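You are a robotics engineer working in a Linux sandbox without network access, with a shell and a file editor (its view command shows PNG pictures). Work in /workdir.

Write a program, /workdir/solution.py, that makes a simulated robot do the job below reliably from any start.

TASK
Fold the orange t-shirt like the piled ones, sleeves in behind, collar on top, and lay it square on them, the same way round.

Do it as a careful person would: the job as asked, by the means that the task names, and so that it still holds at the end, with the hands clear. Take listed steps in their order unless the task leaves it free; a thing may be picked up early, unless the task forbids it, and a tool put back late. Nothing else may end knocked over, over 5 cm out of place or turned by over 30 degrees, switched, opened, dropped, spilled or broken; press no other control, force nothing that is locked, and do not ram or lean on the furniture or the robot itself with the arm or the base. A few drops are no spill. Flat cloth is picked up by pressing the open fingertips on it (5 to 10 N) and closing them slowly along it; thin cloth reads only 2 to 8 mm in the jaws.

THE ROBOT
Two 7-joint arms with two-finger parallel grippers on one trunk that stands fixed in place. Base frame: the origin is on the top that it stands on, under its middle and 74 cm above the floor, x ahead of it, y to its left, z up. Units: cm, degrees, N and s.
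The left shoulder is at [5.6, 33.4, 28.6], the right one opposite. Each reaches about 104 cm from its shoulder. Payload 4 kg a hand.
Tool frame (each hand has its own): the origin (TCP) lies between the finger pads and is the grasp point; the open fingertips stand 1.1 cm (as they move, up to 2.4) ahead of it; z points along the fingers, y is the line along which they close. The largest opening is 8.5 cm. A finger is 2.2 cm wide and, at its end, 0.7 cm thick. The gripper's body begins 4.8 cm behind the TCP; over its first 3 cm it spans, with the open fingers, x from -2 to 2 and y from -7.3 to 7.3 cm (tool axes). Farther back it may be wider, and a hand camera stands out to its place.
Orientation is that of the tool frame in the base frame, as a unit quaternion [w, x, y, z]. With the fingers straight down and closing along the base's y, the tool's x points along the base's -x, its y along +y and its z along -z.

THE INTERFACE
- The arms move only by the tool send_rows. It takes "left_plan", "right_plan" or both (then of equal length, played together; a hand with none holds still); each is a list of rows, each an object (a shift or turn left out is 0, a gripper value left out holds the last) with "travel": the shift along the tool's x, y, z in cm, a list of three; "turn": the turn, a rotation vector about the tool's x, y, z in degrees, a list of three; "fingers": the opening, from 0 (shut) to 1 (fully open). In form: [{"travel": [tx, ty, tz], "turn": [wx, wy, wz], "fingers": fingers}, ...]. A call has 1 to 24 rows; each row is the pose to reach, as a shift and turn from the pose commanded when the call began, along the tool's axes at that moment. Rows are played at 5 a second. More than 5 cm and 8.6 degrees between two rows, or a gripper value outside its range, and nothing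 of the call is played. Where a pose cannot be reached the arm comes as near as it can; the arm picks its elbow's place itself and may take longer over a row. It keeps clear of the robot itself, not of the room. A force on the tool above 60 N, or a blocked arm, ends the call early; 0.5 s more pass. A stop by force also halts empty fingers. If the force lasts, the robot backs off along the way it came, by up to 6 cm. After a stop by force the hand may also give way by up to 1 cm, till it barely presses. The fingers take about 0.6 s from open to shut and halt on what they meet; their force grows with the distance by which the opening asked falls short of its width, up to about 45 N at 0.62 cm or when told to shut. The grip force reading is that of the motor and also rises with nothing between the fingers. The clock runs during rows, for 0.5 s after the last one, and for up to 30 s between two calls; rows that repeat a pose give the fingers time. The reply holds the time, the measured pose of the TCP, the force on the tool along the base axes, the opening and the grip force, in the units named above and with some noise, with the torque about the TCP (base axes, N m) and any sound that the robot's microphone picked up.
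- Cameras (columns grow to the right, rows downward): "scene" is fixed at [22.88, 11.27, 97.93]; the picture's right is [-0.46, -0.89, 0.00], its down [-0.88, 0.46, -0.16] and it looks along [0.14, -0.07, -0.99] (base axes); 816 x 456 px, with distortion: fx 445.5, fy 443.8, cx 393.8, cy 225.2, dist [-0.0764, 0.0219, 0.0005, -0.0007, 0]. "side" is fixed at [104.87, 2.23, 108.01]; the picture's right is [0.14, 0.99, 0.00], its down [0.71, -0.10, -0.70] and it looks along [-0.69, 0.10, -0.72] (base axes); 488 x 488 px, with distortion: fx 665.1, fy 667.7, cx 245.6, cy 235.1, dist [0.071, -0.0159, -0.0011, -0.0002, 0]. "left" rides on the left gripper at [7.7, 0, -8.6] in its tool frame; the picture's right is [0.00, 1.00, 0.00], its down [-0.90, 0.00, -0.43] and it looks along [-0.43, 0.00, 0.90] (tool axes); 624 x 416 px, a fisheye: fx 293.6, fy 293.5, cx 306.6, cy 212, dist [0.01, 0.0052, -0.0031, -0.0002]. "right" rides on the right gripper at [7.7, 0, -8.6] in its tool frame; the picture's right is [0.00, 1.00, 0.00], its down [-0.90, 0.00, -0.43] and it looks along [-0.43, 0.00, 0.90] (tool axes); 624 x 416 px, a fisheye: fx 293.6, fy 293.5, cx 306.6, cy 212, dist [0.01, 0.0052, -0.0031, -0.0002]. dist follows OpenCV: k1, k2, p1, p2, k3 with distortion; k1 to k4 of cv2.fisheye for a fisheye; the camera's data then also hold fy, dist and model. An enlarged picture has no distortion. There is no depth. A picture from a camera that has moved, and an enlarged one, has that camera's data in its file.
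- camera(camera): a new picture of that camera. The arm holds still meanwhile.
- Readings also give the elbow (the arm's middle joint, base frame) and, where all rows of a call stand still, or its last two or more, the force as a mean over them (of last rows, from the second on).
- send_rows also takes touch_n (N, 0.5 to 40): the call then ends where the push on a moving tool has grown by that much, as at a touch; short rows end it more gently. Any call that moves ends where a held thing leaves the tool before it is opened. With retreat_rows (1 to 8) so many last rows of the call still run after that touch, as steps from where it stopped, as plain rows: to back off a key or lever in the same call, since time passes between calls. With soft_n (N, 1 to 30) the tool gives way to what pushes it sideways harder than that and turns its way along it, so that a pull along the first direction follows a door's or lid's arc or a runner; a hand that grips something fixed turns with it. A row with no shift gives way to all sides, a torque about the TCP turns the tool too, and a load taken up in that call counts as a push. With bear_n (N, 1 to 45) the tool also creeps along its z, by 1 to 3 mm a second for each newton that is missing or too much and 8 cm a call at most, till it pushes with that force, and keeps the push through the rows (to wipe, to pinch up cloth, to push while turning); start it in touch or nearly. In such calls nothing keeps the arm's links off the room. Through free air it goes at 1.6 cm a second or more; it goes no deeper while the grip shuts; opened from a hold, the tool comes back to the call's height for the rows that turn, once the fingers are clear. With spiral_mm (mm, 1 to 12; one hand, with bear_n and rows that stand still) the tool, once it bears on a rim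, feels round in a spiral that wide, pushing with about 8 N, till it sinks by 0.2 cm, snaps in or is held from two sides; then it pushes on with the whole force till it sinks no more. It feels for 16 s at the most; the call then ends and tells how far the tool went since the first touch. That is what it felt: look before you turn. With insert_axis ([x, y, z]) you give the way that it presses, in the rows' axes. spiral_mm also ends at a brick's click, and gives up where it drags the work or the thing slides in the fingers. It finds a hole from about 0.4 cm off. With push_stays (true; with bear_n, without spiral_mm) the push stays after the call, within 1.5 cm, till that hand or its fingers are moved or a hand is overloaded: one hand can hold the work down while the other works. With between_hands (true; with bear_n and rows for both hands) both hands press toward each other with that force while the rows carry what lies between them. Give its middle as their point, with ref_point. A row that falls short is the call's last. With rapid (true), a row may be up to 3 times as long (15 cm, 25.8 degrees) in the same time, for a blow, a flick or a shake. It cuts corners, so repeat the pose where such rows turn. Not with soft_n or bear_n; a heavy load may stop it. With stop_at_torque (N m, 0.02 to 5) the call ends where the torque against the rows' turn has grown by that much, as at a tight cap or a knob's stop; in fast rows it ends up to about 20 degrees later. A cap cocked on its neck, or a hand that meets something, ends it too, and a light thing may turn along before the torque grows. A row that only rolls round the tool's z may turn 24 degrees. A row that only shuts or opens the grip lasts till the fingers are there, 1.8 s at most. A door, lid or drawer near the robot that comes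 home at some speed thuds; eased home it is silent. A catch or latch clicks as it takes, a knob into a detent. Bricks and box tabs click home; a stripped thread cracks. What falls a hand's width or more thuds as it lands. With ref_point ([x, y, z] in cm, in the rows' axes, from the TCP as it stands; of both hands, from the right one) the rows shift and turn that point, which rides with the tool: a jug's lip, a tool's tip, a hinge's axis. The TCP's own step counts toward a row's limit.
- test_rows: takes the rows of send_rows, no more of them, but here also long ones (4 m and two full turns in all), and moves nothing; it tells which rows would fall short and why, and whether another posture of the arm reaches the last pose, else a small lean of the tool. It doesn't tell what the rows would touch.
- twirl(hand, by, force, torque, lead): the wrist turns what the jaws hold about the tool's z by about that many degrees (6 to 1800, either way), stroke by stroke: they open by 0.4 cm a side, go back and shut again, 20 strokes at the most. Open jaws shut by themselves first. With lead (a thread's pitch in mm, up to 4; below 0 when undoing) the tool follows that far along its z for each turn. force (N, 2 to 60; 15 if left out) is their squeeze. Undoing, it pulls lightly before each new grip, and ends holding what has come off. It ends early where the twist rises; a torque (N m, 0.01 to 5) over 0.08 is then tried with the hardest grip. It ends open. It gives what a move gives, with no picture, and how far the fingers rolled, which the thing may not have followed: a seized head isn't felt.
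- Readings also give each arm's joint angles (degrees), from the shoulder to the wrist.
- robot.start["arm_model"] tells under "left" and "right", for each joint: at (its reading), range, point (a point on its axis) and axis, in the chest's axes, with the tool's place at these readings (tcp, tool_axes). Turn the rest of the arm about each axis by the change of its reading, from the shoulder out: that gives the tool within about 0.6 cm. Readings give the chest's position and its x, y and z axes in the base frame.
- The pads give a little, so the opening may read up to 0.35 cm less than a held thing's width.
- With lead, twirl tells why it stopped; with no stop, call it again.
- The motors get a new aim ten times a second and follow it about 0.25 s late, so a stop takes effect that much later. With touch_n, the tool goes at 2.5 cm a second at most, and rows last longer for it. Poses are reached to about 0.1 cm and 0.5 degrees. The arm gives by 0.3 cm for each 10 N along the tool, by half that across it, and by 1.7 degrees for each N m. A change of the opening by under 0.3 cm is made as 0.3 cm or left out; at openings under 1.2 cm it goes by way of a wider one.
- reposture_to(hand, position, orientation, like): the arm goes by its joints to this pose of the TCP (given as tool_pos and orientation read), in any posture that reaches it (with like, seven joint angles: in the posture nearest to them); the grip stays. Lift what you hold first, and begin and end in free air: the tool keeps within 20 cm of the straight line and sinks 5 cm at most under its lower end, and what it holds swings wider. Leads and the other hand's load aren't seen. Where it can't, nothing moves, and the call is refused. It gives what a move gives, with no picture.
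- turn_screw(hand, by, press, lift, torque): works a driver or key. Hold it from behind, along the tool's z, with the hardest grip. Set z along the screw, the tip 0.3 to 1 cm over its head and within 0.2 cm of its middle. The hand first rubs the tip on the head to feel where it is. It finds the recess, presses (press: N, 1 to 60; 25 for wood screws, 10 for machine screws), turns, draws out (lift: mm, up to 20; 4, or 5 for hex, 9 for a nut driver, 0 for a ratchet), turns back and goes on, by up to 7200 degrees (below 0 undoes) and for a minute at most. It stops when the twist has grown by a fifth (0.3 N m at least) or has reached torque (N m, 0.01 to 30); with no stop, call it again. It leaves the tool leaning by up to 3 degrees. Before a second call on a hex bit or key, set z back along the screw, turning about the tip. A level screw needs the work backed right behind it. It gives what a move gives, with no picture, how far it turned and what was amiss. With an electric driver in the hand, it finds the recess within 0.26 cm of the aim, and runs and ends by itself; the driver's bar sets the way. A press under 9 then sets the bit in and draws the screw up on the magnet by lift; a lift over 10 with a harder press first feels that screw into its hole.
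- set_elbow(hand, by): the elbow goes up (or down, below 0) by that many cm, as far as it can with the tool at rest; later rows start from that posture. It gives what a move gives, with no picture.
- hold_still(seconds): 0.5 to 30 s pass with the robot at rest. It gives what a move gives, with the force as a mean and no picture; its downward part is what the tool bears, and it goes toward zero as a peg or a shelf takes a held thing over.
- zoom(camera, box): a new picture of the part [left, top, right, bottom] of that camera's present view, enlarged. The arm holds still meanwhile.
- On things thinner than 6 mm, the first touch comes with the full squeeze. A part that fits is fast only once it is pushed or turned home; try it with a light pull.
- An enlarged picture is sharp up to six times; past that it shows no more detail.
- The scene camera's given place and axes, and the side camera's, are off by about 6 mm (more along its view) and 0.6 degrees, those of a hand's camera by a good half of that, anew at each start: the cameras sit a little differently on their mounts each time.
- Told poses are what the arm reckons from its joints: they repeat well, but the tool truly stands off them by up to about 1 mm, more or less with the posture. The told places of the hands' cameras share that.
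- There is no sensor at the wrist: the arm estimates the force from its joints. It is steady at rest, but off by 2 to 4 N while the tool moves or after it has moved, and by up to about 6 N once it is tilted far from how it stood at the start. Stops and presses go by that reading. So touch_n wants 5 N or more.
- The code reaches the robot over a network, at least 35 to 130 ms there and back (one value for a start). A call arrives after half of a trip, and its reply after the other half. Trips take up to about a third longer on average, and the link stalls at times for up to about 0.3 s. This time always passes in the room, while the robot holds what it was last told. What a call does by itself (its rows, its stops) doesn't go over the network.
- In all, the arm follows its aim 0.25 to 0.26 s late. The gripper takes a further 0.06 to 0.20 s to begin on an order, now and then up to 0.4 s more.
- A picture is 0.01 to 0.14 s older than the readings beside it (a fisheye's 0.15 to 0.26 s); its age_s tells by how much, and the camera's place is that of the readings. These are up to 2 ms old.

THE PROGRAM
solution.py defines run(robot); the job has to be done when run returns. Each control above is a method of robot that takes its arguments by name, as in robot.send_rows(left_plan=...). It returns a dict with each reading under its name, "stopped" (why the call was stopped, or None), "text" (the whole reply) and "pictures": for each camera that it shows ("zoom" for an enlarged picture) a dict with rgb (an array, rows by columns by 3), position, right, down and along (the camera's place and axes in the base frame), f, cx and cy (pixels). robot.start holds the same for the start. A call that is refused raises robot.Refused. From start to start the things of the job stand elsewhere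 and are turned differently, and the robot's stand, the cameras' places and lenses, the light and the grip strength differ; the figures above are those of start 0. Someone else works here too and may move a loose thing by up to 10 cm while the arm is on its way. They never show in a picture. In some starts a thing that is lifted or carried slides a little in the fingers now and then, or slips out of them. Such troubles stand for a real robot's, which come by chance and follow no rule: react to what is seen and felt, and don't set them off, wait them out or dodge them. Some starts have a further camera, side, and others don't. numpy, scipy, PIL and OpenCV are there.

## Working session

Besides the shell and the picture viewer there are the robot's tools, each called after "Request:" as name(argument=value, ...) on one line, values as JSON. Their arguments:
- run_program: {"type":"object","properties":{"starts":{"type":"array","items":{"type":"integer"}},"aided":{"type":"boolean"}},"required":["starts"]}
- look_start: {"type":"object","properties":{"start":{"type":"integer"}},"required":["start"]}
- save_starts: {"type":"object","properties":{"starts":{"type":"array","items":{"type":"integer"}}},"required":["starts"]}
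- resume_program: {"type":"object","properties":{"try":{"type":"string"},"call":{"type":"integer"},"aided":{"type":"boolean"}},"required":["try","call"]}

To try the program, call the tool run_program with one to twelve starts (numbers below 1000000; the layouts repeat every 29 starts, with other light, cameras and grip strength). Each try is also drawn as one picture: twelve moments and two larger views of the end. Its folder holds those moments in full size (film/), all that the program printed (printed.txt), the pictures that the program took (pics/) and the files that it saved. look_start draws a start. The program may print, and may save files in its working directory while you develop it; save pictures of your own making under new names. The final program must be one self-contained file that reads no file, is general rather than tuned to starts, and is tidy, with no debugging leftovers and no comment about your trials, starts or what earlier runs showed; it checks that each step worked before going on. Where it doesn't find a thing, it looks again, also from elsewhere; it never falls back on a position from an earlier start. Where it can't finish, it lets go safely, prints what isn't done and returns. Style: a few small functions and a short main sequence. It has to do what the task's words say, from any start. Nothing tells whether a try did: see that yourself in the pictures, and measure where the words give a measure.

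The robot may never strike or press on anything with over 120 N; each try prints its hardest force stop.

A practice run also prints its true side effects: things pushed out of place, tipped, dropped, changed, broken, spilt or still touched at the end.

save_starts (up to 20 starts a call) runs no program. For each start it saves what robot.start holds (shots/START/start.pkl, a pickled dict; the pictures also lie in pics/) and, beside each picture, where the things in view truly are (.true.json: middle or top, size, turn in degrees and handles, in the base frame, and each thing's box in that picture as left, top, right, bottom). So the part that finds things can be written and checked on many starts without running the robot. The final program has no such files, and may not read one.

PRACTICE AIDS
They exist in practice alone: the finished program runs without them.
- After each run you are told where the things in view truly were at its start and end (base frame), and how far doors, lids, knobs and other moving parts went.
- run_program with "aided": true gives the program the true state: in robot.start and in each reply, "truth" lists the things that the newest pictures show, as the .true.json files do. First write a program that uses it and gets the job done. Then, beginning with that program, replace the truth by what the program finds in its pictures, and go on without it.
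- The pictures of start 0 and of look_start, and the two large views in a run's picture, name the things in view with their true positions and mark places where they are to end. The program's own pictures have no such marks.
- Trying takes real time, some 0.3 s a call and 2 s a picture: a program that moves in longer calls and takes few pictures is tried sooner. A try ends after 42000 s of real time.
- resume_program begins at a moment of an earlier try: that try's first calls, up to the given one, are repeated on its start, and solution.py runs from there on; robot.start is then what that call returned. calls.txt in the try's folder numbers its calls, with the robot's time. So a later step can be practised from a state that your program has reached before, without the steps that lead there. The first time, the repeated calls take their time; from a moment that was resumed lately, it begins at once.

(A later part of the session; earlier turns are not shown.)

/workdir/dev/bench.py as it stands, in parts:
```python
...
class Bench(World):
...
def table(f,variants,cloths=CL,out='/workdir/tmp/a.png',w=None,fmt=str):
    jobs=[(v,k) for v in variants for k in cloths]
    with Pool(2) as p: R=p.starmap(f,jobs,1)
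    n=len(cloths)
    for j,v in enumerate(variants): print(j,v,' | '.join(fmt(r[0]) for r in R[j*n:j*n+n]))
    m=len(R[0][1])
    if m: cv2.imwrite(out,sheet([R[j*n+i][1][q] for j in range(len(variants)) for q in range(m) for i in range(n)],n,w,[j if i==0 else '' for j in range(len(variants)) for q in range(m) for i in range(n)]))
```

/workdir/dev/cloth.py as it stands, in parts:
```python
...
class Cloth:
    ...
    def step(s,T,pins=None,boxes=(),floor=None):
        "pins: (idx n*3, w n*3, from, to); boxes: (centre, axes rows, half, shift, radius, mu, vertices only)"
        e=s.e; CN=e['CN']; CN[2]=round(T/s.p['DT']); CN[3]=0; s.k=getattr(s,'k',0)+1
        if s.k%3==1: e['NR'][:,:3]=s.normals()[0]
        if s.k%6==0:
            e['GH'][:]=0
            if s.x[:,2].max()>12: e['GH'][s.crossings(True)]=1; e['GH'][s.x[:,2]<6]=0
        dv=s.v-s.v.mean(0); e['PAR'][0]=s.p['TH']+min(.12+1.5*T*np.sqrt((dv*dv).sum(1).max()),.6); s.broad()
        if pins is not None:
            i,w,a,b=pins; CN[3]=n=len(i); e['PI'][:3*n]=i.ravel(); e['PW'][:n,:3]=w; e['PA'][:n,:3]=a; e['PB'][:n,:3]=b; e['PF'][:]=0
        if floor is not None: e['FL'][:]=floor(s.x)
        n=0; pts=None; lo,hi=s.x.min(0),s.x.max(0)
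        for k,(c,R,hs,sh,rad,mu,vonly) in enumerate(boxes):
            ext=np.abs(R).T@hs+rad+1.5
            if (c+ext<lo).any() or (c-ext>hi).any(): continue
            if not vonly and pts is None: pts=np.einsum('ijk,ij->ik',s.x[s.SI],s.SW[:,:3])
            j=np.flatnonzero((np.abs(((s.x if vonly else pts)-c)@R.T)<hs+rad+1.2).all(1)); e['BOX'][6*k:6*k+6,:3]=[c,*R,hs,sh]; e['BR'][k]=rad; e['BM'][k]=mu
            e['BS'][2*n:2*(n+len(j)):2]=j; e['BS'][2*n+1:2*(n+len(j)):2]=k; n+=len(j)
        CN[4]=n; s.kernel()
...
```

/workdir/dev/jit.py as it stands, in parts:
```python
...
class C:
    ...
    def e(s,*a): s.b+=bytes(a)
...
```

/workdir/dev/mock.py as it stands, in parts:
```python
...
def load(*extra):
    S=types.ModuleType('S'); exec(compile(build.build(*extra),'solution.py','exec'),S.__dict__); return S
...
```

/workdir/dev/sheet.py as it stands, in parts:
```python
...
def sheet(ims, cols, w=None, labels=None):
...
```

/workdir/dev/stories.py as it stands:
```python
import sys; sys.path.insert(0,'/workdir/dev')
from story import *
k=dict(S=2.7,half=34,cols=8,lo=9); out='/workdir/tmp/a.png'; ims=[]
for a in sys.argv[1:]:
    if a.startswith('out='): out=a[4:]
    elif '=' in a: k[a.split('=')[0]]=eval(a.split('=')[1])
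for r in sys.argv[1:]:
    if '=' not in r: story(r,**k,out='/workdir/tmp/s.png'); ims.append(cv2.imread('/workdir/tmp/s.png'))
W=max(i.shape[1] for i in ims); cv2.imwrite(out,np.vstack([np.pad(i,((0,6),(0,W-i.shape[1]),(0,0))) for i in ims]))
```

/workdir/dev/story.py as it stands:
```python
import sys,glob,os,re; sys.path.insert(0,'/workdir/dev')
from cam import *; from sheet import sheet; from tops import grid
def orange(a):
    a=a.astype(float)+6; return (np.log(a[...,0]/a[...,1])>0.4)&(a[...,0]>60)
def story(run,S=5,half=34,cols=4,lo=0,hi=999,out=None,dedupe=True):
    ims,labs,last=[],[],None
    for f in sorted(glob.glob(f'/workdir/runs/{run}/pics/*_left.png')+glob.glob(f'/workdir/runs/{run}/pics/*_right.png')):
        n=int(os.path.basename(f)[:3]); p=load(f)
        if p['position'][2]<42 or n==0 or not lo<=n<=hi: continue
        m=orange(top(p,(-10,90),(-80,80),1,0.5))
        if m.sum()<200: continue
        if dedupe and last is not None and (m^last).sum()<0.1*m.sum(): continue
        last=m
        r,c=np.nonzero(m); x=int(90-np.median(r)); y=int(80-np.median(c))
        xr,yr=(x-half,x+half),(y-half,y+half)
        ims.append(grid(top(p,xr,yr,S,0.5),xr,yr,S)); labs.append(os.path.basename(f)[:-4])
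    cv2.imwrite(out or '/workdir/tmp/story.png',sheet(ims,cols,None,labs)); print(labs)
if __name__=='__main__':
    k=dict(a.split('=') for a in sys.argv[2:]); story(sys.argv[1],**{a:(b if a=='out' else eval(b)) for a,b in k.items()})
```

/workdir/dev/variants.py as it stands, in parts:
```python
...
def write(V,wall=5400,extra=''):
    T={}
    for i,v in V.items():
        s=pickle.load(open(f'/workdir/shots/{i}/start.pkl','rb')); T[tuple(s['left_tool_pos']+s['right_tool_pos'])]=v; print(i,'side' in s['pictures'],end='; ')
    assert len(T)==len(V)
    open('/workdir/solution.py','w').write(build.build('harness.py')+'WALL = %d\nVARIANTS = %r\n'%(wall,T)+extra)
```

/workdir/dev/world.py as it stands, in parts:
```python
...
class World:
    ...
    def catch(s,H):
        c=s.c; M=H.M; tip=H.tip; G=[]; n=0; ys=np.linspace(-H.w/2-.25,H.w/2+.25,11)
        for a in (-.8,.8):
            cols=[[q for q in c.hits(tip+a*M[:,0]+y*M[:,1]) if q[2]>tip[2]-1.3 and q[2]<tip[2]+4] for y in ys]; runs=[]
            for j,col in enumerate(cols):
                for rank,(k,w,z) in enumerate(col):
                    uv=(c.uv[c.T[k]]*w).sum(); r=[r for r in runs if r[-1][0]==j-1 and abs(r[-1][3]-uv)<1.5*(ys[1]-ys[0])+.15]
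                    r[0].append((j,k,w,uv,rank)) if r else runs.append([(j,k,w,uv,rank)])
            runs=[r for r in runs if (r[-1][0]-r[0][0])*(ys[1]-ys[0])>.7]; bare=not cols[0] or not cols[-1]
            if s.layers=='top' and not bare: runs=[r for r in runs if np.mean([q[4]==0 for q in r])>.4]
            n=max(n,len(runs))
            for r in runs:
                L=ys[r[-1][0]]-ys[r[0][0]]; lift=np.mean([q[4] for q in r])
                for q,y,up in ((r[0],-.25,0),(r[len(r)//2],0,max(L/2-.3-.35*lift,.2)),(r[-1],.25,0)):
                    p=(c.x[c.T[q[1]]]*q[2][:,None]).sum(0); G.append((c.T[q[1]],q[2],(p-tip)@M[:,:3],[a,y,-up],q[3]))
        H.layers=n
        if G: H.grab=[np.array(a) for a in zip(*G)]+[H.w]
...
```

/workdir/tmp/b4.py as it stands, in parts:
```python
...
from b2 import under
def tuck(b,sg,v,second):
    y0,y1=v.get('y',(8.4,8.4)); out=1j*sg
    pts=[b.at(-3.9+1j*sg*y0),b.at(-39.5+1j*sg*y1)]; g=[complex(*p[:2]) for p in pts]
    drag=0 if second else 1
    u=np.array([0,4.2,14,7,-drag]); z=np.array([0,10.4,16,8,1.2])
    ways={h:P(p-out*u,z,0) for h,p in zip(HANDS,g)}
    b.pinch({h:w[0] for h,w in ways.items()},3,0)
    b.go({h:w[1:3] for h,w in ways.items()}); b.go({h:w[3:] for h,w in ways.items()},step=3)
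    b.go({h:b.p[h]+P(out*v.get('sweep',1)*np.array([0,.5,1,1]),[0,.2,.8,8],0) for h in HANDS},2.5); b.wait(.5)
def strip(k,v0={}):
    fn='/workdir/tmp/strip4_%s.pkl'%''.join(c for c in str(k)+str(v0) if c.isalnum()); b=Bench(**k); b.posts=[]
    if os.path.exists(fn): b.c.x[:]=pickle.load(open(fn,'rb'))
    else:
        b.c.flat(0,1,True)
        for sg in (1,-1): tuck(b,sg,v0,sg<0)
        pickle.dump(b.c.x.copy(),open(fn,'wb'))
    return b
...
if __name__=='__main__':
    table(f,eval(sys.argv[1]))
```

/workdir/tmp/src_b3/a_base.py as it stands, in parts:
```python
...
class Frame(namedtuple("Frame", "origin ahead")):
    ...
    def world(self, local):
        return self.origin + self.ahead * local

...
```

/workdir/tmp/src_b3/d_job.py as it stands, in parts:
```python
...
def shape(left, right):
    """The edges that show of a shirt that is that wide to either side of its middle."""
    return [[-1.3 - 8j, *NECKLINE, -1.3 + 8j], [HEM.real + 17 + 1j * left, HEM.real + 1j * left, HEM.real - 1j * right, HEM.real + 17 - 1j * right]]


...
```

```bash
cd /workdir; sed -n 384,462p tmp/d_job_A.py; python3 dev/stories.py 013_start10 013_start12 013_start20 013_start24 013_start5 013_start9 S=2.0 cols=11
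```

```text
# ---------------------------------------------------------------- folding

def fold_over(rig, scene, shirt, hinge, grips, thickness=0.4, end=1.4):
    """Turn the cloth at the grips over a line through the hinge, toward the way that the hinge points."""
    angles = np.radians([0, 45, 90, 135, 180])
    ways = []
    for grip in hinge.local(np.array(grips)):
        radius = max(-grip.real, 1.5)
        heights = (0.8 * radius + 0.5) * np.sin(angles) + end * angles / np.pi
        ways.append(make_pose(hinge.world(grip + radius * (1 - np.cos(angles))), heights, bearing(hinge.ahead) + 90))
    _, ways = cheapest([plan_ways(dict(zip(order, ways))) for order in (HANDS, HANDS[::-1])])
    pinch(rig, scene, ways, shirt, -hinge.ahead, thickness)
    carry(rig, ways, step=3)
    let_go(rig, 4.5 * hinge.ahead)


def fold_side(rig, scene, frame, side):
    """Fold one side in, sleeve and all, till nothing of it stands out; give the shirt's frame."""
    edges = [NECKLINE, [HEM.real + 6j, HEM.real - 6j]]
    for folds in range(2):
        shirt = look_for_shirt(rig, frame.world(-20)).shirt
        frame, misfit = match(shirt, edges, frame) if folds else (frame, 0)
        local = frame.local(MAP[shirt & (scene.edge > 1)])
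        grips = []
        for part in (local[local.real > -26], local[np.abs(local.real + 39) < 1.2]):
            tip = part[side * part.imag > (side * part.imag).max() - 1.5].mean() if len(part) else 0
            if side * tip.imag + 0.6 > STRIP + (1.5, 2)[folds > 0]:
                grips.append(frame.world(tip - 1j * side * (GAPE - 0.9)))
        if not grips:
            return frame
        fold_over(rig, scene, shirt, Frame(frame.world(1j * side * STRIP), -1j * side * frame.ahead), grips)
    return frame


def transfer(rig, scene, shirt, hold, across, outward, site, stops, thickness):
    plans = [plan_ways(pair_ways(hold, -outward, site, stops, left)) for left in (across, -across)] if FINISH != 6 else [
        plan_ways({hand: way}, (0,)) for hand in HANDS for way in solo_ways(hold, -outward, site, stops, 0, 90)]
    _, ways = cheapest(plans)
    pinch(rig, scene, ways, shirt, outward, thickness)
    carry(rig, ways, 1, 5)
    carry(rig, ways, 5, step=2.5)


FINISH, SIDE_GRIP = 1, 6.8


def pile_up(rig, scene, frame):
    """Halve the strip, collar on top, and lay it on the pile."""
    shirt = look_for_shirt(rig, frame.world(-20), 0.8).shirt
    strip = box_round(shirt, frame.ahead)
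    top = strip.length / 2
    if FINISH == 1:
        hold, across = edge_grips(shirt, strip.frame, SIDE_GRIP)
        pile = look_for_pile(rig, scene, scene.pile.frame.origin).frame
        inset = top - strip.frame.local(hold.origin).real
        length, last = strip.length - inset, 11.2 - inset
        hem = length - (last + 11.2) - 1.5 - 11.2
        stops = (-np.array([hem + 2.5, hem + 0.5, -11.5, -8, 2, last]),
                 PILE_TOP + np.array([length + 3, length - 1.5, last + 12, last + 11, 13, 2.4]))
        transfer(rig, scene, shirt, hold, across, hold.ahead, Frame(pile.origin, -pile.ahead), stops, 0.8)
        let_go(rig, 4 * pile.ahead)
        return
    sign, line = (1, top - 22.2) if FINISH != 5 else (-1, top - 21.2)
    end = Frame(strip.frame.origin, sign * frame.ahead)
    hold, across = edge_grips(shirt, Frame(strip.frame.origin, sign * strip.frame.ahead), SIDE_GRIP)
    fold_over(rig, scene, shirt, Frame(strip.frame.world(line), -sign * strip.frame.ahead),
              [hold.world(across), hold.world(-across)], 0.8, 2.2)
    shirt = look_for_shirt(rig, end.world(-10), 1.2).shirt
    packet = box_round(shirt, frame.ahead)
    hold, across = edge_grips(shirt, packet.frame, SIDE_GRIP, 0.5 * (FINISH == 5))
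    pile = look_for_pile(rig, scene, scene.pile.frame.origin).frame
    last = packet.frame.local(hold.origin).real
    along, heights = laying_stops(last + packet.length / 2, 1, PILE_TOP, 1.5)
    stops = (sign * (along + last), heights)
    transfer(rig, scene, shirt, hold, across, hold.ahead, Frame(pile.origin, -pile.ahead), stops, 1.6)
    let_go(rig, -4 * sign * pile.ahead)


def misplacement(rig, scene):
['011_left', '030_left', '051_left', '074_left', '093_left', '111_left', '129_left']
['011_left', '030_left', '047_right', '068_left', '087_left', '104_left', '121_left', '138_left', '140_right']
['010_right', '028_right', '050_right', '070_right', '088_right', '105_right', '120_right', '134_right']
['011_left', '030_left', '051_left', '070_left', '089_left', '105_left', '124_left']
['011_right', '029_right', '050_right', '069_right', '088_right', '107_right', '125_right']
['011_left', '030_left', '051_left', '069_left', '072_right', '089_right', '108_left', '122_left', '125_left']
```

View /workdir/tmp/a.png

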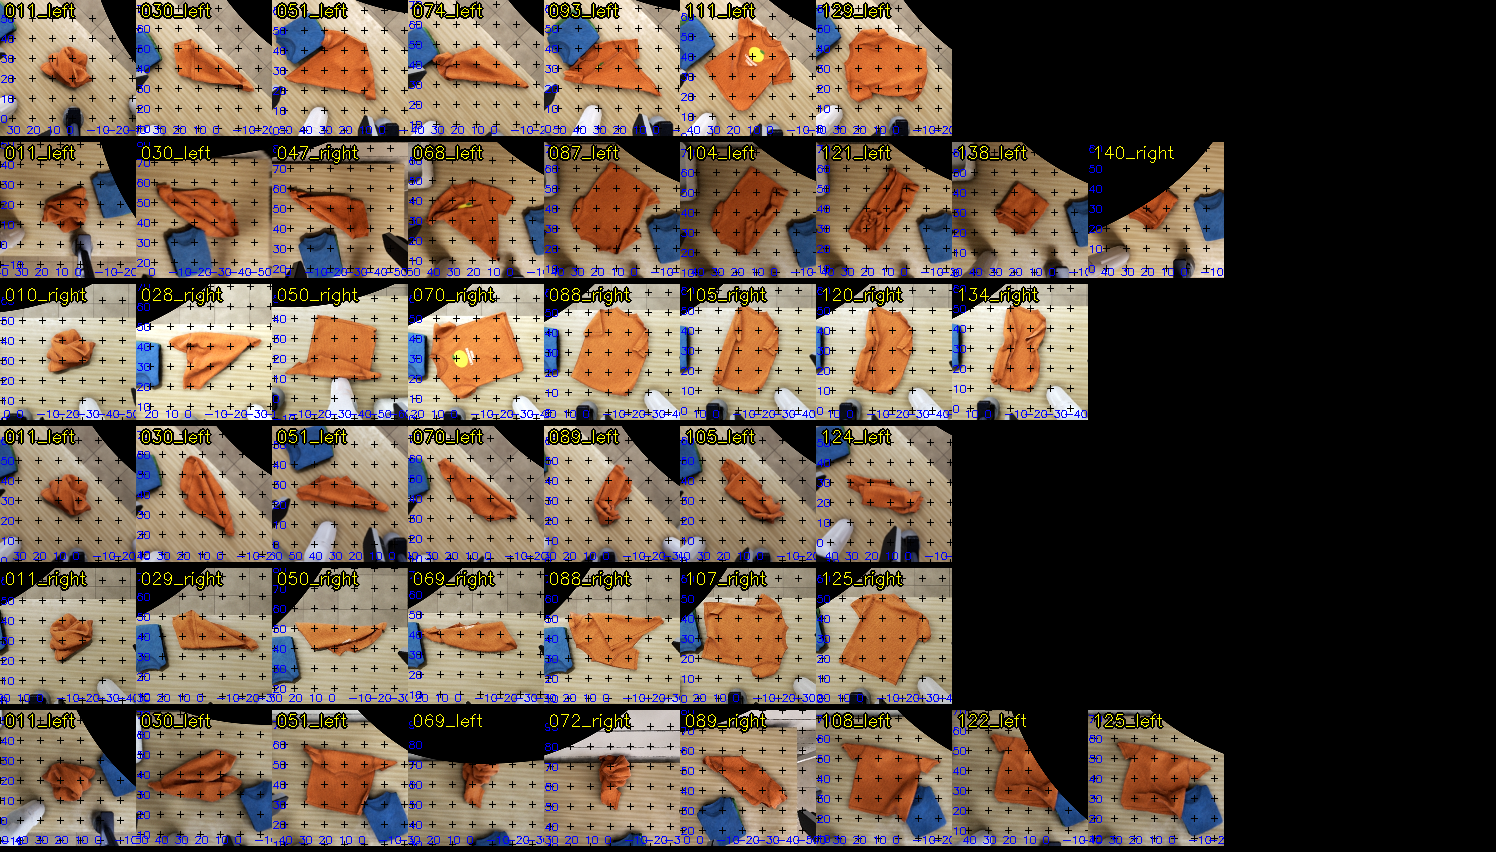

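```bash
cd /workdir; for s in 25 3; do grep -A22 "   WAIST" runs/015_start$s/log.txt | sed 's/q\[[^]]*\]//g' | cut -c1-330 | head -24; done; cat > tmp/t11.py <<'E'
import sys; sys.path.insert(0,'/workdir/dev')
from fin import *
ims=[];labs=[]
for a in sys.argv[1:]:
    run,n=a.split(':'); f=glob.glob(f'/workdir/runs/{run}/pics/{n}*.png')[0]; p=load(f); im=p['rgb'].astype(float); m=(im[...,0]>1.6*im[...,1])&(im[...,0]>70)&(im[...,1]>1.3*im[...,2]); m=cv2.morphologyEx(m.astype(np.uint8),cv2.MORPH_OPEN,np.ones((5,5)))
    ys,xs=np.nonzero(m); u=np.array([xs.min()+xs.max(),ys.min()+ys.max()])/2 if len(xs) else np.array([200,200]); k=max(np.ptp(xs),np.ptp(ys))*.7 if len(xs) else 200; N=370
    ims.append(cv2.warpAffine(p['rgb'],np.float32([[N/2/k,0,N/2-u[0]*N/2/k],[0,N/2/k,N/2-u[1]*N/2/k]]),(N,N),flags=cv2.INTER_CUBIC)[...,::-1].copy()); labs.append(a)
cv2.imwrite('/workdir/tmp/a.png',sheet(ims,4,None,labs))
E
grep -n "pile_up\|put_down" runs/015_start25/calls.txt | head; ls runs/015_start25/pics | grep png | tr '\n' ' '; ls runs/015_start3/pics | grep png | tr '\n' ' '
```

```text
   WAIST {'WAIST_INSET': 2.3, 'PRESS': 10, 'GAPE': 4.5, 'WAIST_TWIST': 0}
93 t155.8 w2427 look_for_pile/look_at/travel  | l [25.3,24.2,46,-24.6,6.5,-2.8] F[1,0,-1] w8.51 ff0  | r [32.6,-37.7,43.9,-9.9,-0.1,0] F[-0,1,-0] w8.51 ff0 
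94 t155.8 w2429 pile_up/look_for_pile/look_at left TRUTH own [[43.9,5.8,0.2],[31.4,7.4,0.2],[32.7,-26.5,0.5],[26.1,-22.9,0.1]] neck [28.4,-33.5,0.2] open 0.54 top 3.0
   pile (29.9,22.6) -180.0 21.8 x 17.8
95 t159.8 w2442 pile_up/pinch/travel  | l [32.6,4.4,27.9,-19.6,3.1,-1.5] F[1,1,-1] w4.52 ff0  | r [28.9,-22.5,27.3,83,8.5,0.3] F[2,-2,1] w4.52 ff0 
96 t163.5 w2453 pile_up/pinch/travel  | l [38.7,-12.7,12,-15.2,-0.2,0.3] F[0,0,-1] w4.52 ff0  | r [25.5,-9.1,12.6,165.1,32.5,-8.7] F[1,0,2] w4.52 ff0 
97 t163.5 w2455 pile_up/pinch/check_unmoved left TRUTH own [[43.9,5.8,0.2],[31.4,7.4,0.2],[32.7,-26.5,0.5],[26.1,-22.9,0.1]] neck [28.4,-33.5,0.2] open 0.54 top 3.0
98 t163.5 w2457 pile_up/pinch/check_unmoved right TRUTH own [[43.9,5.8,0.2],[31.4,7.4,0.2],[32.7,-26.5,0.5],[26.1,-22.9,0.1]] neck [28.4,-33.5,0.2] open 0.54 top 3.0
99 t165.1 w2469 pile_up/pile_up/pinch  | l [38.8,-12.9,2.1,-15.1,0.1,-0.2] F[0,0,-1] w4.52 ff0  | r [25.6,-9.2,2.7,164.8,32.4,-8.8] F[0,0,3] w4.52 ff0 
100 t166.9 w2515 pile_up/pinch/press_and_close  | l [38.8,-12.9,0.3,-15.1,0.1,-0.2] F[1,1,1] w4.52 ff0  !! stopped in row 1 (left hand): TOUCH li 
101 t169.3 w2575 pile_up/pinch/press_and_close  | r [25.5,-9.2,0.7,164.6,32.6,-9] F[-0,0,5] w4.52 ff0  !! stopped in row 1 (right hand): TOUCH l 
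102 t171.4 w2648 pile_up/pinch/press_and_close  | l [39,-12.9,0.6,-14.9,0.2,-0.3] F[-0,1,4] w0.46 ff42  | r [25.4,-9.1,0.8,164.5,32.8,-8.9] F[1,2,7] w0.68 ff6 
103 t177.6 w2815 pile_up/hang/carry  | l [20.5,10.3,31.2,-73.5,-6.9,-3.5] F[2,-3,-1] w0.46 ff42  | r [17.6,19.5,31.5,108.5,8.5,10.7] F[0,2,-1] w0.46 ff41  !! None ['right hand out of reach, approached as far as the arm can: row 18 (row 18: the arm would meet the other arm; short by 0.7 cm and 3.0 degrees)']
   PRINT a hand was held up
104 t183.0 w2932 put_down/glide  | l [26.6,-11.5,9.3,-73.3,-8.2,-5.2] F[1,1,-2] w0.46 ff42  | r [23.3,-1.9,8.9,108.1,34.1,0.3] F[1,0,1] w0.42 ff41 
105 t185.9 w2984 put_down/let_go/glide  | l [26.6,-11.5,21.1,-73.3,-8.2,-5.2] F[-0,-0,-1] w2.51 ff0  | r [23.2,-2,20.8,108.1,34.4,0.3] F[0,1,0] w2.51 ff0 
106 t190.6 w2996 look_for_shirt/look_at/travel  | l [32.4,35,42.7,5.2,-2,9] F[1,0,-1] w8.47 ff0  | r [23.2,-1.9,20.8,108.2,39.5,-8.5] F[-0,0,1] w8.51 ff0 
107 t195.2 w3008 look_for_shirt/look_at/travel  | l [32.7,37.7,44,9.9,-0,0.3] F[1,1,-1] w8.47 ff0  | r [26.5,-21.9,45.9,28.4,8.1,4.5] F[0,1,0] w8.51 ff0 
108 t195.2 w3010 lay_flat/look_for_shirt/look_at right TRUTH own [[28.9,-13.3,0.8],[23.1,1.9,0.7],[24.3,-5.8,0.1],[25.2,-6.3,0.8]] neck [25.4,-8.9,0.2] open 0.18 top 11.3
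   match n11 1.98 at (-9.8,-13.8) -159 area 263
   match n10 1.48 at (31.7,-20.7) -18 area 263
   match n10 1.57 at (21.5,9.6) 55 area 263
   match n4 1.75 at (-9.8,-13.7) -159 area 263
   WAIST {'WAIST_INSET': 1.0, 'PRESS': 6, 'GAPE': 3, 'WAIST_TWIST': 0}
92 t157.0 w2070 look_for_pile/look_at/travel  | l [43.6,38.4,46,8.2,12,1.8] F[1,-0,-0] w8.52 ff0  | r [32.6,-37.6,43.9,-10.3,0.1,0.1] F[-1,-2,0] w8.52 ff0 
93 t160.9 w2078 look_at/unwind/settle  | l [43.7,38.4,46,8.2,12,1.8] F[1,-1,0] w8.52 ff0 
94 t160.9 w2080 pile_up/look_for_pile/look_at left TRUTH own [[44.4,27.3,0.2],[36.9,29.9,0.8],[33.8,-4.5,0.5],[26,-2.1,0.1]] neck [26.8,-10.7,0.2] open 0.53 top 2.3
   pile (48.3,38.7) 148.8 21.8 x 18.1
95 t164.8 w2090 pile_up/pinch/travel  | l [35.4,25.3,29,-5.4,2.7,1.8] F[-0,-1,0] w3.0 ff0  | r [37.1,-15.3,28.2,75.3,-19.9,6.4] F[-3,-2,-0] w3.05 ff0 
96 t169.1 w2102 pile_up/pinch/travel  | l [27.1,12.3,12.2,-19.3,-6.5,2.4] F[-0,-1,0] w3.0 ff0  | r [42,7,13,160.9,-39.6,14] F[-4,-3,-0] w3.05 ff0 
97 t169.1 w2104 pile_up/pinch/check_unmoved left TRUTH own [[44.4,27.3,0.2],[36.9,29.9,0.8],[33.8,-4.5,0.5],[26,-2.1,0.1]] neck [26.8,-10.7,0.2] open 0.53 top 2.3
98 t169.1 w2106 pile_up/pinch/check_unmoved right TRUTH own [[44.4,27.3,0.2],[36.9,29.9,0.8],[33.8,-4.5,0.5],[26,-2.1,0.1]] neck [26.8,-10.7,0.2] open 0.53 top 2.3
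99 t170.6 w2117 pile_up/pile_up/pinch  | l [27.1,12.3,2.2,-19.4,-7.2,2.4] F[-1,-0,-0] w3.0 ff0  | r [41.9,7.1,2.8,160.9,-39.7,14.1] F[-3,-2,-0] w3.05 ff0 
100 t172.2 w2146 pile_up/pinch/press_and_close  | l [27.2,12.2,0.6,-19.4,-6.5,2.6] F[-2,-1,3] w3.0 ff0  !! stopped in row 1 (left hand): TOUCH li 
101 t174.0 w2187 pile_up/pinch/press_and_close  | r [41.9,7.1,0.9,160.8,-39.6,14.1] F[-5,-2,2] w3.05 ff0  !! stopped in row 1 (right hand): TOUCH l 
102 t175.6 w2233 pile_up/pinch/press_and_close  | l [27.4,12.2,0.7,-19.3,-6.4,2.5] F[-2,-1,2] w0.43 ff8  | r [41.8,7.1,1,160.8,-39.7,14.1] F[-4,-1,3] w0.41 ff7 
103 t178.7 w2332 pile_up/hang/carry  | l [31,25.5,30.7,-50.2,10.2,-17.6] F[0,0,0] w0.41 ff8  | r [38.6,16.2,31.5,129.9,-18.9,29.4] F[-2,0,3] w0.36 ff6  !! stopped in row 13 (left hand): the arm was blocked (upper arm on something outside); the commanded pose is now 
   PRINT a hand was held up
104 t183.2 w2475 put_down/glide  | l [27.2,18.9,9.2,-49.8,-17.4,-30.8] F[-1,-1,-0] w0.41 ff6  | r [34.9,9.3,8.9,129.7,0.1,21.9] F[-1,-2,2] w0.36 ff6  !! None ['the left upper arm leant on something, up to 37 N', 'hardest press of base, trunk or arm so far: 58 N', 'stops so far: 1']
105 t186.1 w2540 put_down/let_go/glide  | l [27.2,18.9,21.2,-50.1,-17.6,-30.7] F[-2,-1,0] w2.47 ff0  | r [34.9,9.4,20.8,129.7,0.2,21.8] F[-2,-0,2] w2.57 ff0  !! None ['hardest press of base, trunk or arm so far: 58 N', 'stops so far: 1']
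106 t189.2 w2550 look_for_shirt/look_at/travel  | l [32.6,37.7,44.1,10.1,0,-0.3] F[-1,-0,-1] w8.52 ff0  | r [21.8,-5.4,46.1,60,6.2,10.4] F[-1,-2,3] w8.52 ff0  !! None ['hardest press of base, trunk or arm so far: 58 N', 'stops so far: 1']
107 t195.5 w2567 look_at/unwind/settle  | l [32.6,37.7,44.1,10.2,0,-0.5] F[0,-0,1] w8.52 ff0  !! None ['hardest press of base, trunk or arm so far: 58 N', 'stops so far: 1']
108 t197.8 w2574 look_at/unwind/settle  | r [21.9,-5.3,46.1,60.1,6.1,10.4] F[-1,-1,2] w8.52 ff0  !! None ['hardest press of base, trunk or arm so far: 58 N', 'stops so far: 1']
109 t197.8 w2576 lay_flat/look_for_shirt/look_at right TRUTH own [[38.6,6.5,0.2],[29.1,18.6,0.1],[33.3,10.2,1.2],[34.7,14.3,0.1]] neck [26.9,12.6,0.1] open 0.18 top 10.2
   match n11 1.97 at (52.5,42.1) 45 area 259
   match n10 1.48 at (44.8,4.7) 14 area 259
000_left.png 000_right.png 000_scene.png 000_side.png 005_left.png 006_right.png 008_left.png 010_right.png 013_right.png 020_scene.png 021_side.png 023_scene.png 024_side.png 028_right.png 030_left.png 031_right.png 039_scene.png 040_side.png 044_scene.png 045_side.png 049_right.png 052_left.png 053_right.png 062_scene.png 063_side.png 065_scene.png 066_side.png 071_right.png 074_right.png 076_left.png 077_right.png 085_scene.png 086_side.png 088_scene.png 089_side.png 092_right.png 095_left.png 096_right.png 103_scene.png 104_side.png 106_scene.png 107_side.png 110_right.png 113_left.png 116_left.png 117_right.png 130_right.png 132_left.png 138_scene.png 139_side.png 141_scene.png 142_side.png 145_right.png 148_left.png 149_right.png 155_scene.png 156_side.png 159_scene.png 160_side.png 163_right.png 166_left.png 172_scene.png 173_side.png 175_scene.png 176_side.png 179_right.png 181_left.png 182_right.png 189_scene.png 190_side.png 193_scene.png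 194_side.png 197_right.png 200_right.png 206_scene.png 207_side.png 209_scene.png 210_side.png 213_right.png 215_left.png 216_right.png 223_scene.png 224_side.png 227_scene.png 228_side.png 231_right.png 233_left.png 234_right.png 242_scene.png 243_side.png 245_scene.png 246_side.png 000_left.png 000_right.png 000_scene.png 000_side.png 005_left.png 006_right.png 008_left.png 011_right.png 013_left.png 021_scene.png 022_side.png 024_scene.png 025_side.png 029_left.png 031_left.png 032_right.png 040_scene.png 041_side.png 045_scene.png 046_side.png 051_left.png 054_left.png 055_right.png 063_scene.png 064_side.png 066_scene.png 067_side.png 071_left.png 073_left.png 076_left.png 077_right.png 084_scene.png 085_side.png 087_scene.png 088_side.png 091_left.png 094_left.png 095_right.png 102_scene.png 103_side.png 105_scene.png 106_side.png 109_left.png 113_left.png 117_left.png 118_right.png 131_right.png 134_left.png 139_scene.png 140_side.png 142_scene.png 143_side.png 146_left.png 148_left.png 149_right.png 156_scene.png 157_side.png 160_scene.png 161_side.png 166_left.png 169_left.png 176_scene.png 177_side.png 179_scene.png 180_side.png 183_left.png 185_left.png 186_right.png 193_scene.png 194_side.png 197_scene.png 198_side.png 201_left.png 203_left.png 209_scene.png 210_side.png 212_scene.png 213_side.png 216_left.png 218_left.png 219_right.png 226_scene.png 227_side.png 230_scene.png 231_side.png 235_left.png 237_left.png 238_right.png 245_scene.png 246_side.png 248_scene.png 249_side.png 253_left.png 255_left.png 257_left.png 258_right.png 265_scene.png 266_side.png 268_scene.png 269_side.png 
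```

```bash
cd /workdir; python3 - <<'E'
s=open('dev/world.py').read()
old="""                for q,y,up in ((r[0],-.25,0),(r[len(r)//2],0,max(L/2-.3-.35*lift,.2)),(r[-1],.25,0)):"""
new="""                yy=.25+.42*max(len(runs)-1-lift,0)*(s.layers=='all')
                for q,y,up in ((r[0],-yy,0),(r[len(r)//2],0,max(L/2-.55*(s.layers=='all')-.3-.45*lift,.2)),(r[-1],yy,0)):"""
assert old in s; open('dev/world.py','w').write(s.replace(old,new))
s=open('dev/cloth.py').read()
s=s.replace("if s.x[:,2].max()>12: e['GH']","if s.x[:,2].max()>12 and s.p.get('ghost',1): e['GH']"); open('dev/cloth.py','w').write(s)
s=open('tmp/b4.py').read()
s=s.replace("b=Bench(**k); b.posts=[]\n    if os","b=Bench(ghost=0,**k); b.posts=[]\n    if os").replace("table(f,eval(sys.argv[1]))","table(f,eval(sys.argv[1]),CL4)").replace("def tuck(","CL4=[dict(B=10,h=1.9),dict(B=5,h=1.7),dict(B=20,h=1.9),dict(B=14,h=2.0,kind='grid',MUS=.4,MUT=.9)]\ndef tuck(",1)
open('tmp/b4.py','w').write(s)
E
time python3 tmp/b4.py "[dict(film=60,inset=i,widen=0,layers=l) for i,l in ((1.5,'top'),(1.5,'all'),(3,'all'),(4.5,'all'))]"
```

```text
0 {'film': 60, 'inset': 1.5, 'widen': 0, 'layers': 'top'} z4.0/1.2 L22 W24/20 t93 | z3.0/1.1 L21 W23/20 t98 | z4.3/1.2 L22 W26/19 t88 | z2.8/1.1 L23 W23/20 t96
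1 {'film': 60, 'inset': 1.5, 'widen': 0, 'layers': 'all'} z3.5/1.5 L23 W22/18 t98 | z2.5/1.2 L23 W22/20 t98 | z3.7/1.5 L23 W22/18 t99 | z3.5/1.2 L24 W23/21 t95
2 {'film': 60, 'inset': 3, 'widen': 0, 'layers': 'all'} z3.8/1.6 L23 W19/17 t98 | z2.7/1.3 L22 W21/18 t98 | z3.2/1.5 L23 W20/18 t99 | z2.9/1.1 L25 W21/20 t94
3 {'film': 60, 'inset': 4.5, 'widen': 0, 'layers': 'all'} z3.6/1.5 L22 W19/17 t98 | z2.9/1.2 L23 W20/18 t97 | z3.2/1.6 L22 W21/17 t99 | z2.4/1.1 L23 W20/20 t96
real	1m20.652s
user	2m33.798s
sys	0m0.121s
```

View /workdir/tmp/a.png

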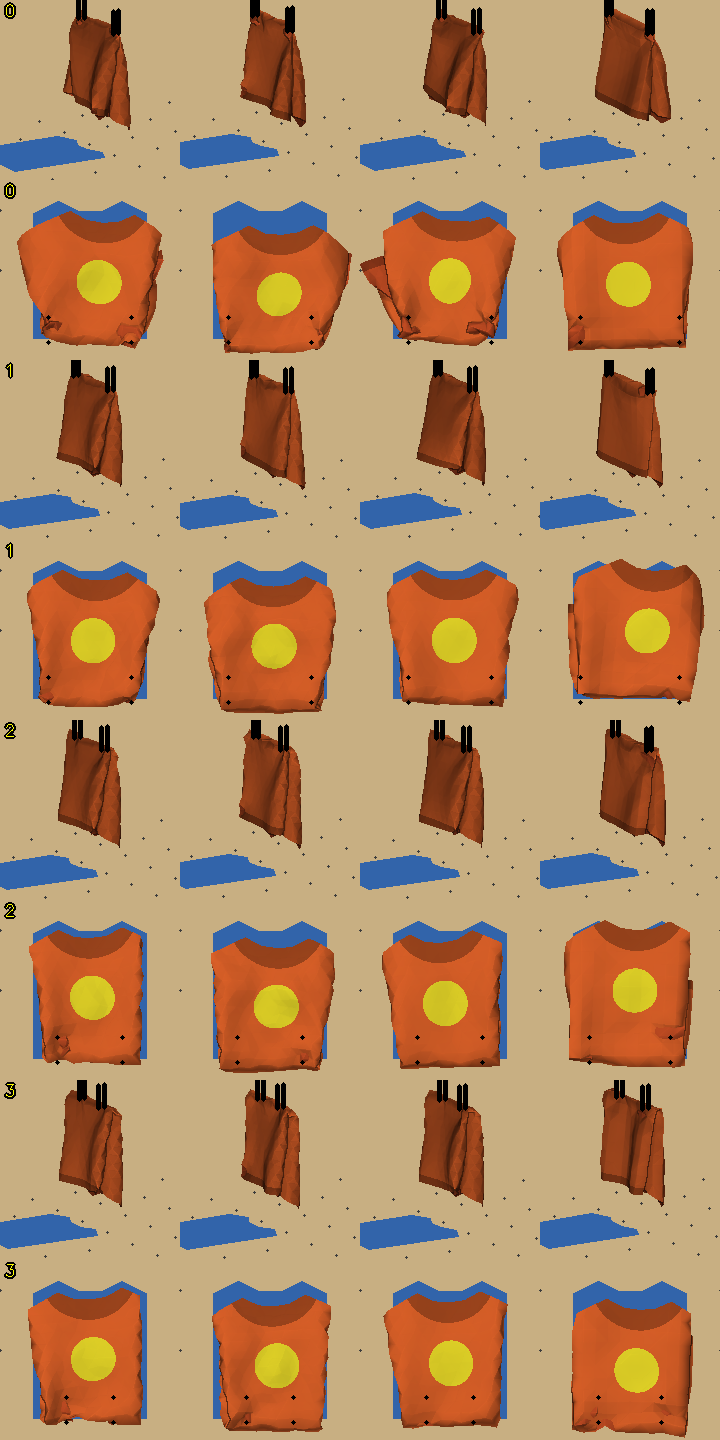

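```bash
cd /workdir; sed -i 's/table(f,eval(sys.argv\[1\]),CL4)/table(f,eval(sys.argv[1]),CL4,out="\/workdir\/tmp\/b.png"); im=cv2.imread("\/workdir\/tmp\/b.png"); n=len(eval(sys.argv[1])); h=im.shape[0]\/\/n; im=np.vstack([im,im[:h*(n%2)]*0]); cv2.imwrite("\/workdir\/tmp\/a.png",np.hstack(np.split(im,2)))/' tmp/b4.py; time python3 tmp/b4.py "[{**dict(inset=3.2,widen=0,gape=4.5),**d} for d in (dict(),dict(layers='top'),dict(roll=12),dict(roll=-12),dict(v0=dict(y=(7.6,9.0))),dict(v0=dict(y=(7.6,9.0)),roll=12),dict(widen=-1),dict(widen=.5),dict(inset=1.5,roll=20),dict(drag=4),dict(drag=-1),dict(xm=-21.5))]"
```

```text
multiprocessing.pool.RemoteTraceback: 
"""
Traceback (most recent call last):
  File "/workdir/tmp/b4.py", line 45, in f
    return score(b),b.film
           ~~~~~^^^
  File "/workdir/tmp/b4.py", line 26, in score
    return 'z%.1f/%.1f L%.0f W%.0f/%.0f t%d'%(pos[:,2].max()-4.2,pos[:,2].mean()-4.2,np.ptp(q.real),W(0,20),W(-20,-6),100*top.mean())
                                                                                                    ~^^^^^^
  File "/workdir/tmp/b4.py", line 24, in <lambda>
    W=lambda lo,hi:np.ptp(q.imag[(q.real>lo)&(q.real<hi)])
                   ~~~~~~^^^^^^^^^^^^^^^^^^^^^^^^^^^^^^^^^
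ValueError: zero-size array to reduction operation maximum which has no identity
"""

The above exception was the direct cause of the following exception:

Traceback (most recent call last):
  File "/workdir/tmp/b4.py", line 47, in <module>
    table(f,eval(sys.argv[1]),CL4,out="/workdir/tmp/b.png"); im=cv2.imread("/workdir/tmp/b.png"); n=len(eval(sys.argv[1])); h=im.shape[0]//n; im=np.vstack([im,im[:h*(n%2)]*0]); cv2.imwrite("/workdir/tmp/a.png",np.hstack(np.split(im,2)))
    ~~~~~^^^^^^^^^^^^^^^^^^^^^^^^^^^^^^^^^^^^^^^^^^^^^^^^^^
  File "/workdir/dev/bench.py", line 37, in table
    with Pool(2) as p: R=p.starmap(f,jobs,1)
                         ~~~~~~~~~^^^^^^^^^^
ValueError: zero-size array to reduction operation maximum which has no identity

real	3m55.429s
user	7m42.193s
sys	0m0.120s
```

View /workdir/tmp/a.png

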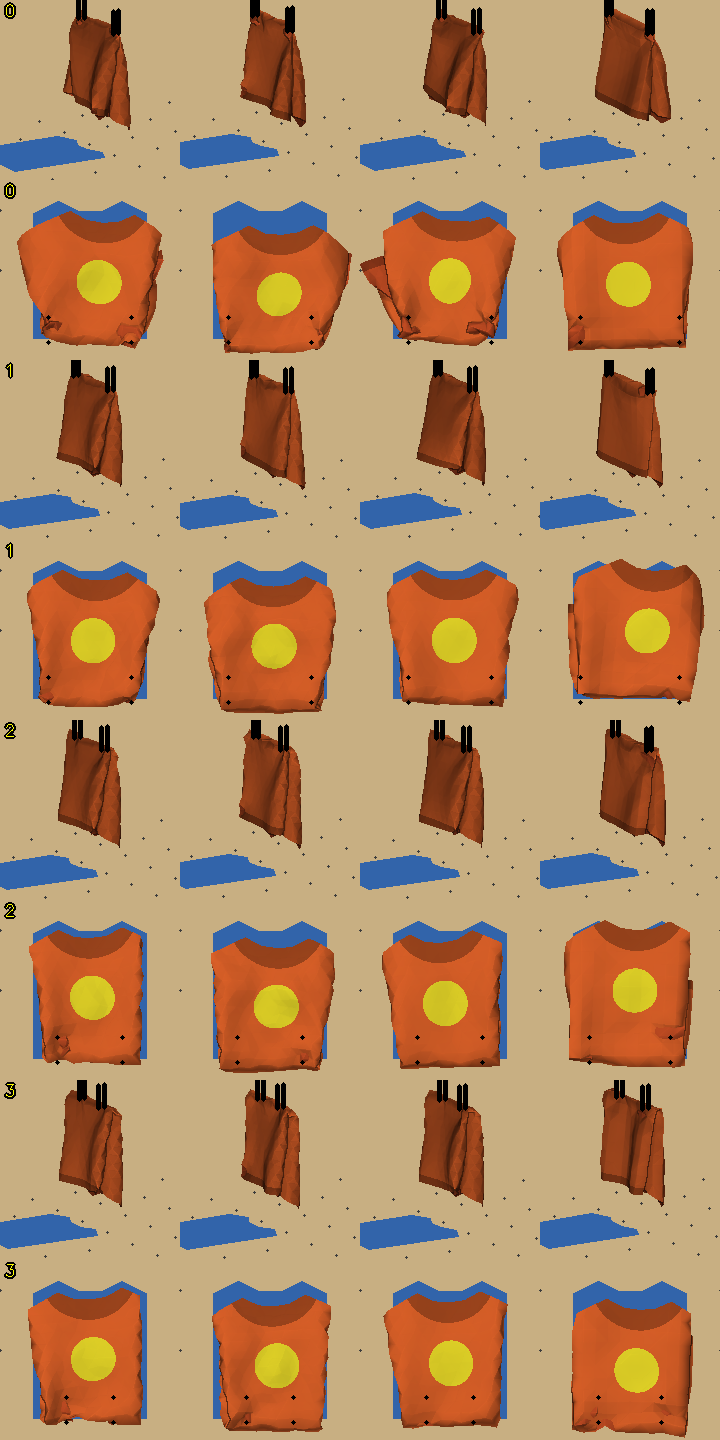

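```bash
cd /workdir; sed -i 's/W=lambda lo,hi:np.ptp(q.imag\[(q.real>lo)&(q.real<hi)\])/W=lambda lo,hi:np.ptp(np.r_[0,q.imag[(q.real>lo)\&(q.real<hi)]])/' tmp/b4.py; time python3 tmp/b4.py "[{**dict(inset=3.2,widen=0,gape=4.5),**d} for d in (dict(),dict(layers='top'),dict(roll=12),dict(roll=-12),dict(v0=dict(y=(7.6,9.0))),dict(v0=dict(y=(7.6,9.0)),roll=12),dict(widen=-1),dict(widen=.5),dict(inset=1.5,roll=20),dict(drag=4),dict(drag=-1),dict(xm=-21.5))]" | sed "s/'inset': 3.2, //; s/'widen': 0, //; s/'gape': 4.5//"
```

```text
0 {} z3.6/1.6 L23 W20/17 t97 | z3.1/1.3 L22 W21/18 t97 | z3.1/1.4 L23 W20/18 t99 | z3.0/1.0 L22 W25/21 t88
1 {, 'layers': 'top'} z7.4/2.5 L15 W16/16 t41 | z5.1/1.1 L23 W22/18 t91 | z6.4/0.4 L14 W0/16 t11 | z3.3/0.1 L23 W30/29 t82
2 {, 'roll': 12} z3.3/1.7 L23 W19/18 t98 | z3.3/1.3 L23 W20/18 t98 | z2.7/1.4 L22 W19/18 t99 | z2.8/1.0 L23 W23/22 t92
3 {, 'roll': -12} z3.8/1.2 L22 W24/19 t97 | z3.0/1.2 L22 W21/18 t98 | z2.6/1.3 L22 W22/19 t99 | z2.7/1.0 L22 W25/21 t89
4 {, 'v0': {'y': (7.6, 9.0)}} z3.3/1.6 L22 W20/17 t97 | z2.7/1.6 L22 W17/17 t94 | z3.0/1.6 L23 W20/18 t99 | z4.0/1.4 L22 W21/18 t94
5 {, 'v0': {'y': (7.6, 9.0)}, 'roll': 12} z3.1/1.5 L23 W19/17 t98 | z2.5/1.5 L23 W17/18 t95 | z3.1/1.5 L23 W18/17 t99 | z3.0/1.3 L23 W21/18 t94
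6 {'widen': -1, } z2.9/1.6 L23 W19/17 t99 | z2.5/1.3 L23 W20/17 t99 | z3.0/1.6 L22 W20/18 t99 | z4.6/1.2 L23 W26/22 t88
7 {'widen': 0.5, } z3.4/1.3 L23 W22/19 t98 | z4.1/1.3 L23 W21/18 t97 | z3.0/1.3 L22 W22/18 t99 | z3.5/1.1 L22 W24/21 t90
8 {'inset': 1.5, , 'roll': 20} z3.6/1.4 L23 W22/18 t99 | z2.3/1.1 L22 W21/19 t98 | z3.2/1.4 L23 W21/19 t98 | z4.0/1.3 L22 W20/20 t97
9 {, 'drag': 4} z3.3/1.5 L23 W20/18 t98 | z3.1/1.3 L22 W20/18 t98 | z3.2/1.5 L22 W20/18 t99 | z3.0/1.1 L22 W25/21 t90
10 {, 'drag': -1} z2.9/1.5 L23 W20/18 t99 | z3.1/1.3 L22 W21/17 t98 | z3.1/1.5 L22 W21/18 t99 | z4.9/1.0 L23 W23/22 t89
11 {, 'xm': -21.5} z3.3/1.4 L22 W22/18 t99 | z2.8/1.4 L22 W20/18 t100 | z3.6/1.7 L22 W20/19 t97 | z2.4/1.1 L22 W22/20 t99
real	3m39.802s
user	7m11.649s
sys	0m0.139s
```

```bash
cd /workdir; python3 - <<'E'
import sys,glob; sys.path.insert(0,'dev')
from cam import *; from sheet import sheet
F=['shots/3/pics/000_side.png','shots/3/pics/000_scene.png','runs/015_start3/film/'+sorted(__import__('os').listdir('runs/015_start3/film'))[5],'shots/6/pics/000_side.png','shots/6/pics/000_scene.png','runs/015_start6/film/'+sorted(__import__('os').listdir('runs/015_start6/film'))[9]]
ims=[cv2.imread(f) for f in F]; ims=[cv2.resize(i,(i.shape[1]*330//i.shape[0],330)) for i in ims]; R=[np.hstack(ims[:3]),np.hstack(ims[3:])]; W=max(r.shape[1] for r in R)
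cv2.imwrite('tmp/a.png',np.vstack([np.pad(r,((0,0),(0,W-r.shape[1]),(0,0))) for r in R]))
E
grep -n "^103 " runs/015_start3/log.txt | cut -c1-400; cat dev/ik.py
```

```text
129:103 t178.7 w2332 pile_up/hang/carry  | l [31,25.5,30.7,-50.2,10.2,-17.6] F[0,0,0] w0.41 ff8 q[63,-28,41,120,6,65,26] | r [38.6,16.2,31.5,129.9,-18.9,29.4] F[-2,0,3] w0.36 ff6 q[15,41,-48,64,-4,73,79] !! stopped in row 13 (left hand): the arm was blocked (upper arm on something outside); the commanded pose is now 
import os; os.environ['OMP_NUM_THREADS']='1'
import sys,re,glob,pickle,numpy as np; sys.path.insert(0,'/workdir/dev')
from scipy.spatial.transform import Rotation as Rot
def rod(a,d):
    K=np.array([[0,-a[2],a[1]],[a[2],0,-a[0]],[-a[1],a[0],0]]); return np.eye(3)+np.sin(d)*K+(1-np.cos(d))*K@K
class Arm:
    def __init__(s,m): s.P=np.array(m['point'])+[0,0,28.58]; s.A=np.array(m['axis']); s.A/=np.linalg.norm(s.A,axis=1,keepdims=True); s.at=np.radians(m['at']); s.tcp=np.array(m['tcp'])+[0,0,28.58]; s.T=np.array(m['tool_axes']).T; s.lo,s.hi=np.radians(m['range']).T
    def fk(s,q):
        R=np.eye(3); t=np.zeros(3); P=np.empty((7,3)); A=np.empty((7,3))
        for k in range(7):
            P[k]=R@s.P[k]+t; A[k]=R@s.A[k]; Rj=rod(s.A[k],q[k]-s.at[k]); t=t+R@(s.P[k]-Rj@s.P[k]); R=R@Rj
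        p=R@s.tcp+t; return p,R@s.T,np.r_[np.cross(A,p-P).T/100,A.T],P
    def err(s,q,p,R):
        a,B,J,P=s.fk(q); E=R@B.T; return np.r_[(p-a)/100,.5*np.array([E[2,1]-E[1,2],E[0,2]-E[2,0],E[1,0]-E[0,1]])],J
    def step(s,q,p,R,W=np.ones(7),bias=None,n=2):
        for i in range(n):
            e,J=s.err(q,p,R); G=(W[:,None]*J.T)@np.linalg.inv((J*W)@J.T+1e-5*np.eye(6)); d=G@e
            if bias and i==0: b=bias(q,s); d=d+b-G@(J@b)
            q=np.clip(q+d*min(1,.5/np.abs(d).max()),s.lo,s.hi)
        return q
def data():
    D=[]
    for f in sorted(glob.glob('/workdir/tmp/rows_*.pkl')):
        i=int(f.split('start')[1][:-4]); st=pickle.load(open(f'/workdir/shots/{i}/start.pkl','rb')); arms={h:Arm(m) for h,m in st['arm_model'].items()}; q={}
        for e in pickle.load(open(f,'rb')):
            for h in arms:
                m=re.search(r'\| %s \[[^|]*? q(\[[^\]]*\])'%h[0],e['line'])
                if not m: continue
                q1=np.radians(eval(m[1])); rows=[(r[h][0],r[h][1].as_matrix()) for r in e.get('rows',[]) if h in r]
                if h in q and len(rows)>3 and not e['touch'] and 'out of reach' not in e['line'] and np.abs(q1-q[h]).max()>.15 and np.linalg.norm(rows[-1][0]-e['end'][h][0])<1: D.append((arms[h],q[h],rows,q1,'%s %d %s %s'%(f[18:-4],e['n'],h,e['what'][-14:])))
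                q[h]=q1
    return D
def predict(d,**k):
    arm,q,rows,q1,_=d
    for p,R in rows: q=arm.step(q,p,R,**k)
    return q
if __name__=='__main__':
    D=data(); print(len(D)); D=D[::2]
    E=np.array([np.degrees(predict(d)-d[3]) for d in D]); ch=np.array([np.degrees(d[3]-d[1]) for d in D])
    print('q3 err',np.percentile(np.abs(E[:,2]),[50,75,90,97]).round(1),'change',np.percentile(np.abs(ch[:,2]),[50,75,90,97]).round(1))
    for k in np.argsort(-np.abs(E[:,2]))[:25]: print(D[k][4],len(D[k][2]),np.degrees(D[k][1]).round().astype(int),np.degrees(D[k][3]).round().astype(int),E[k,[0,2]].round())
```

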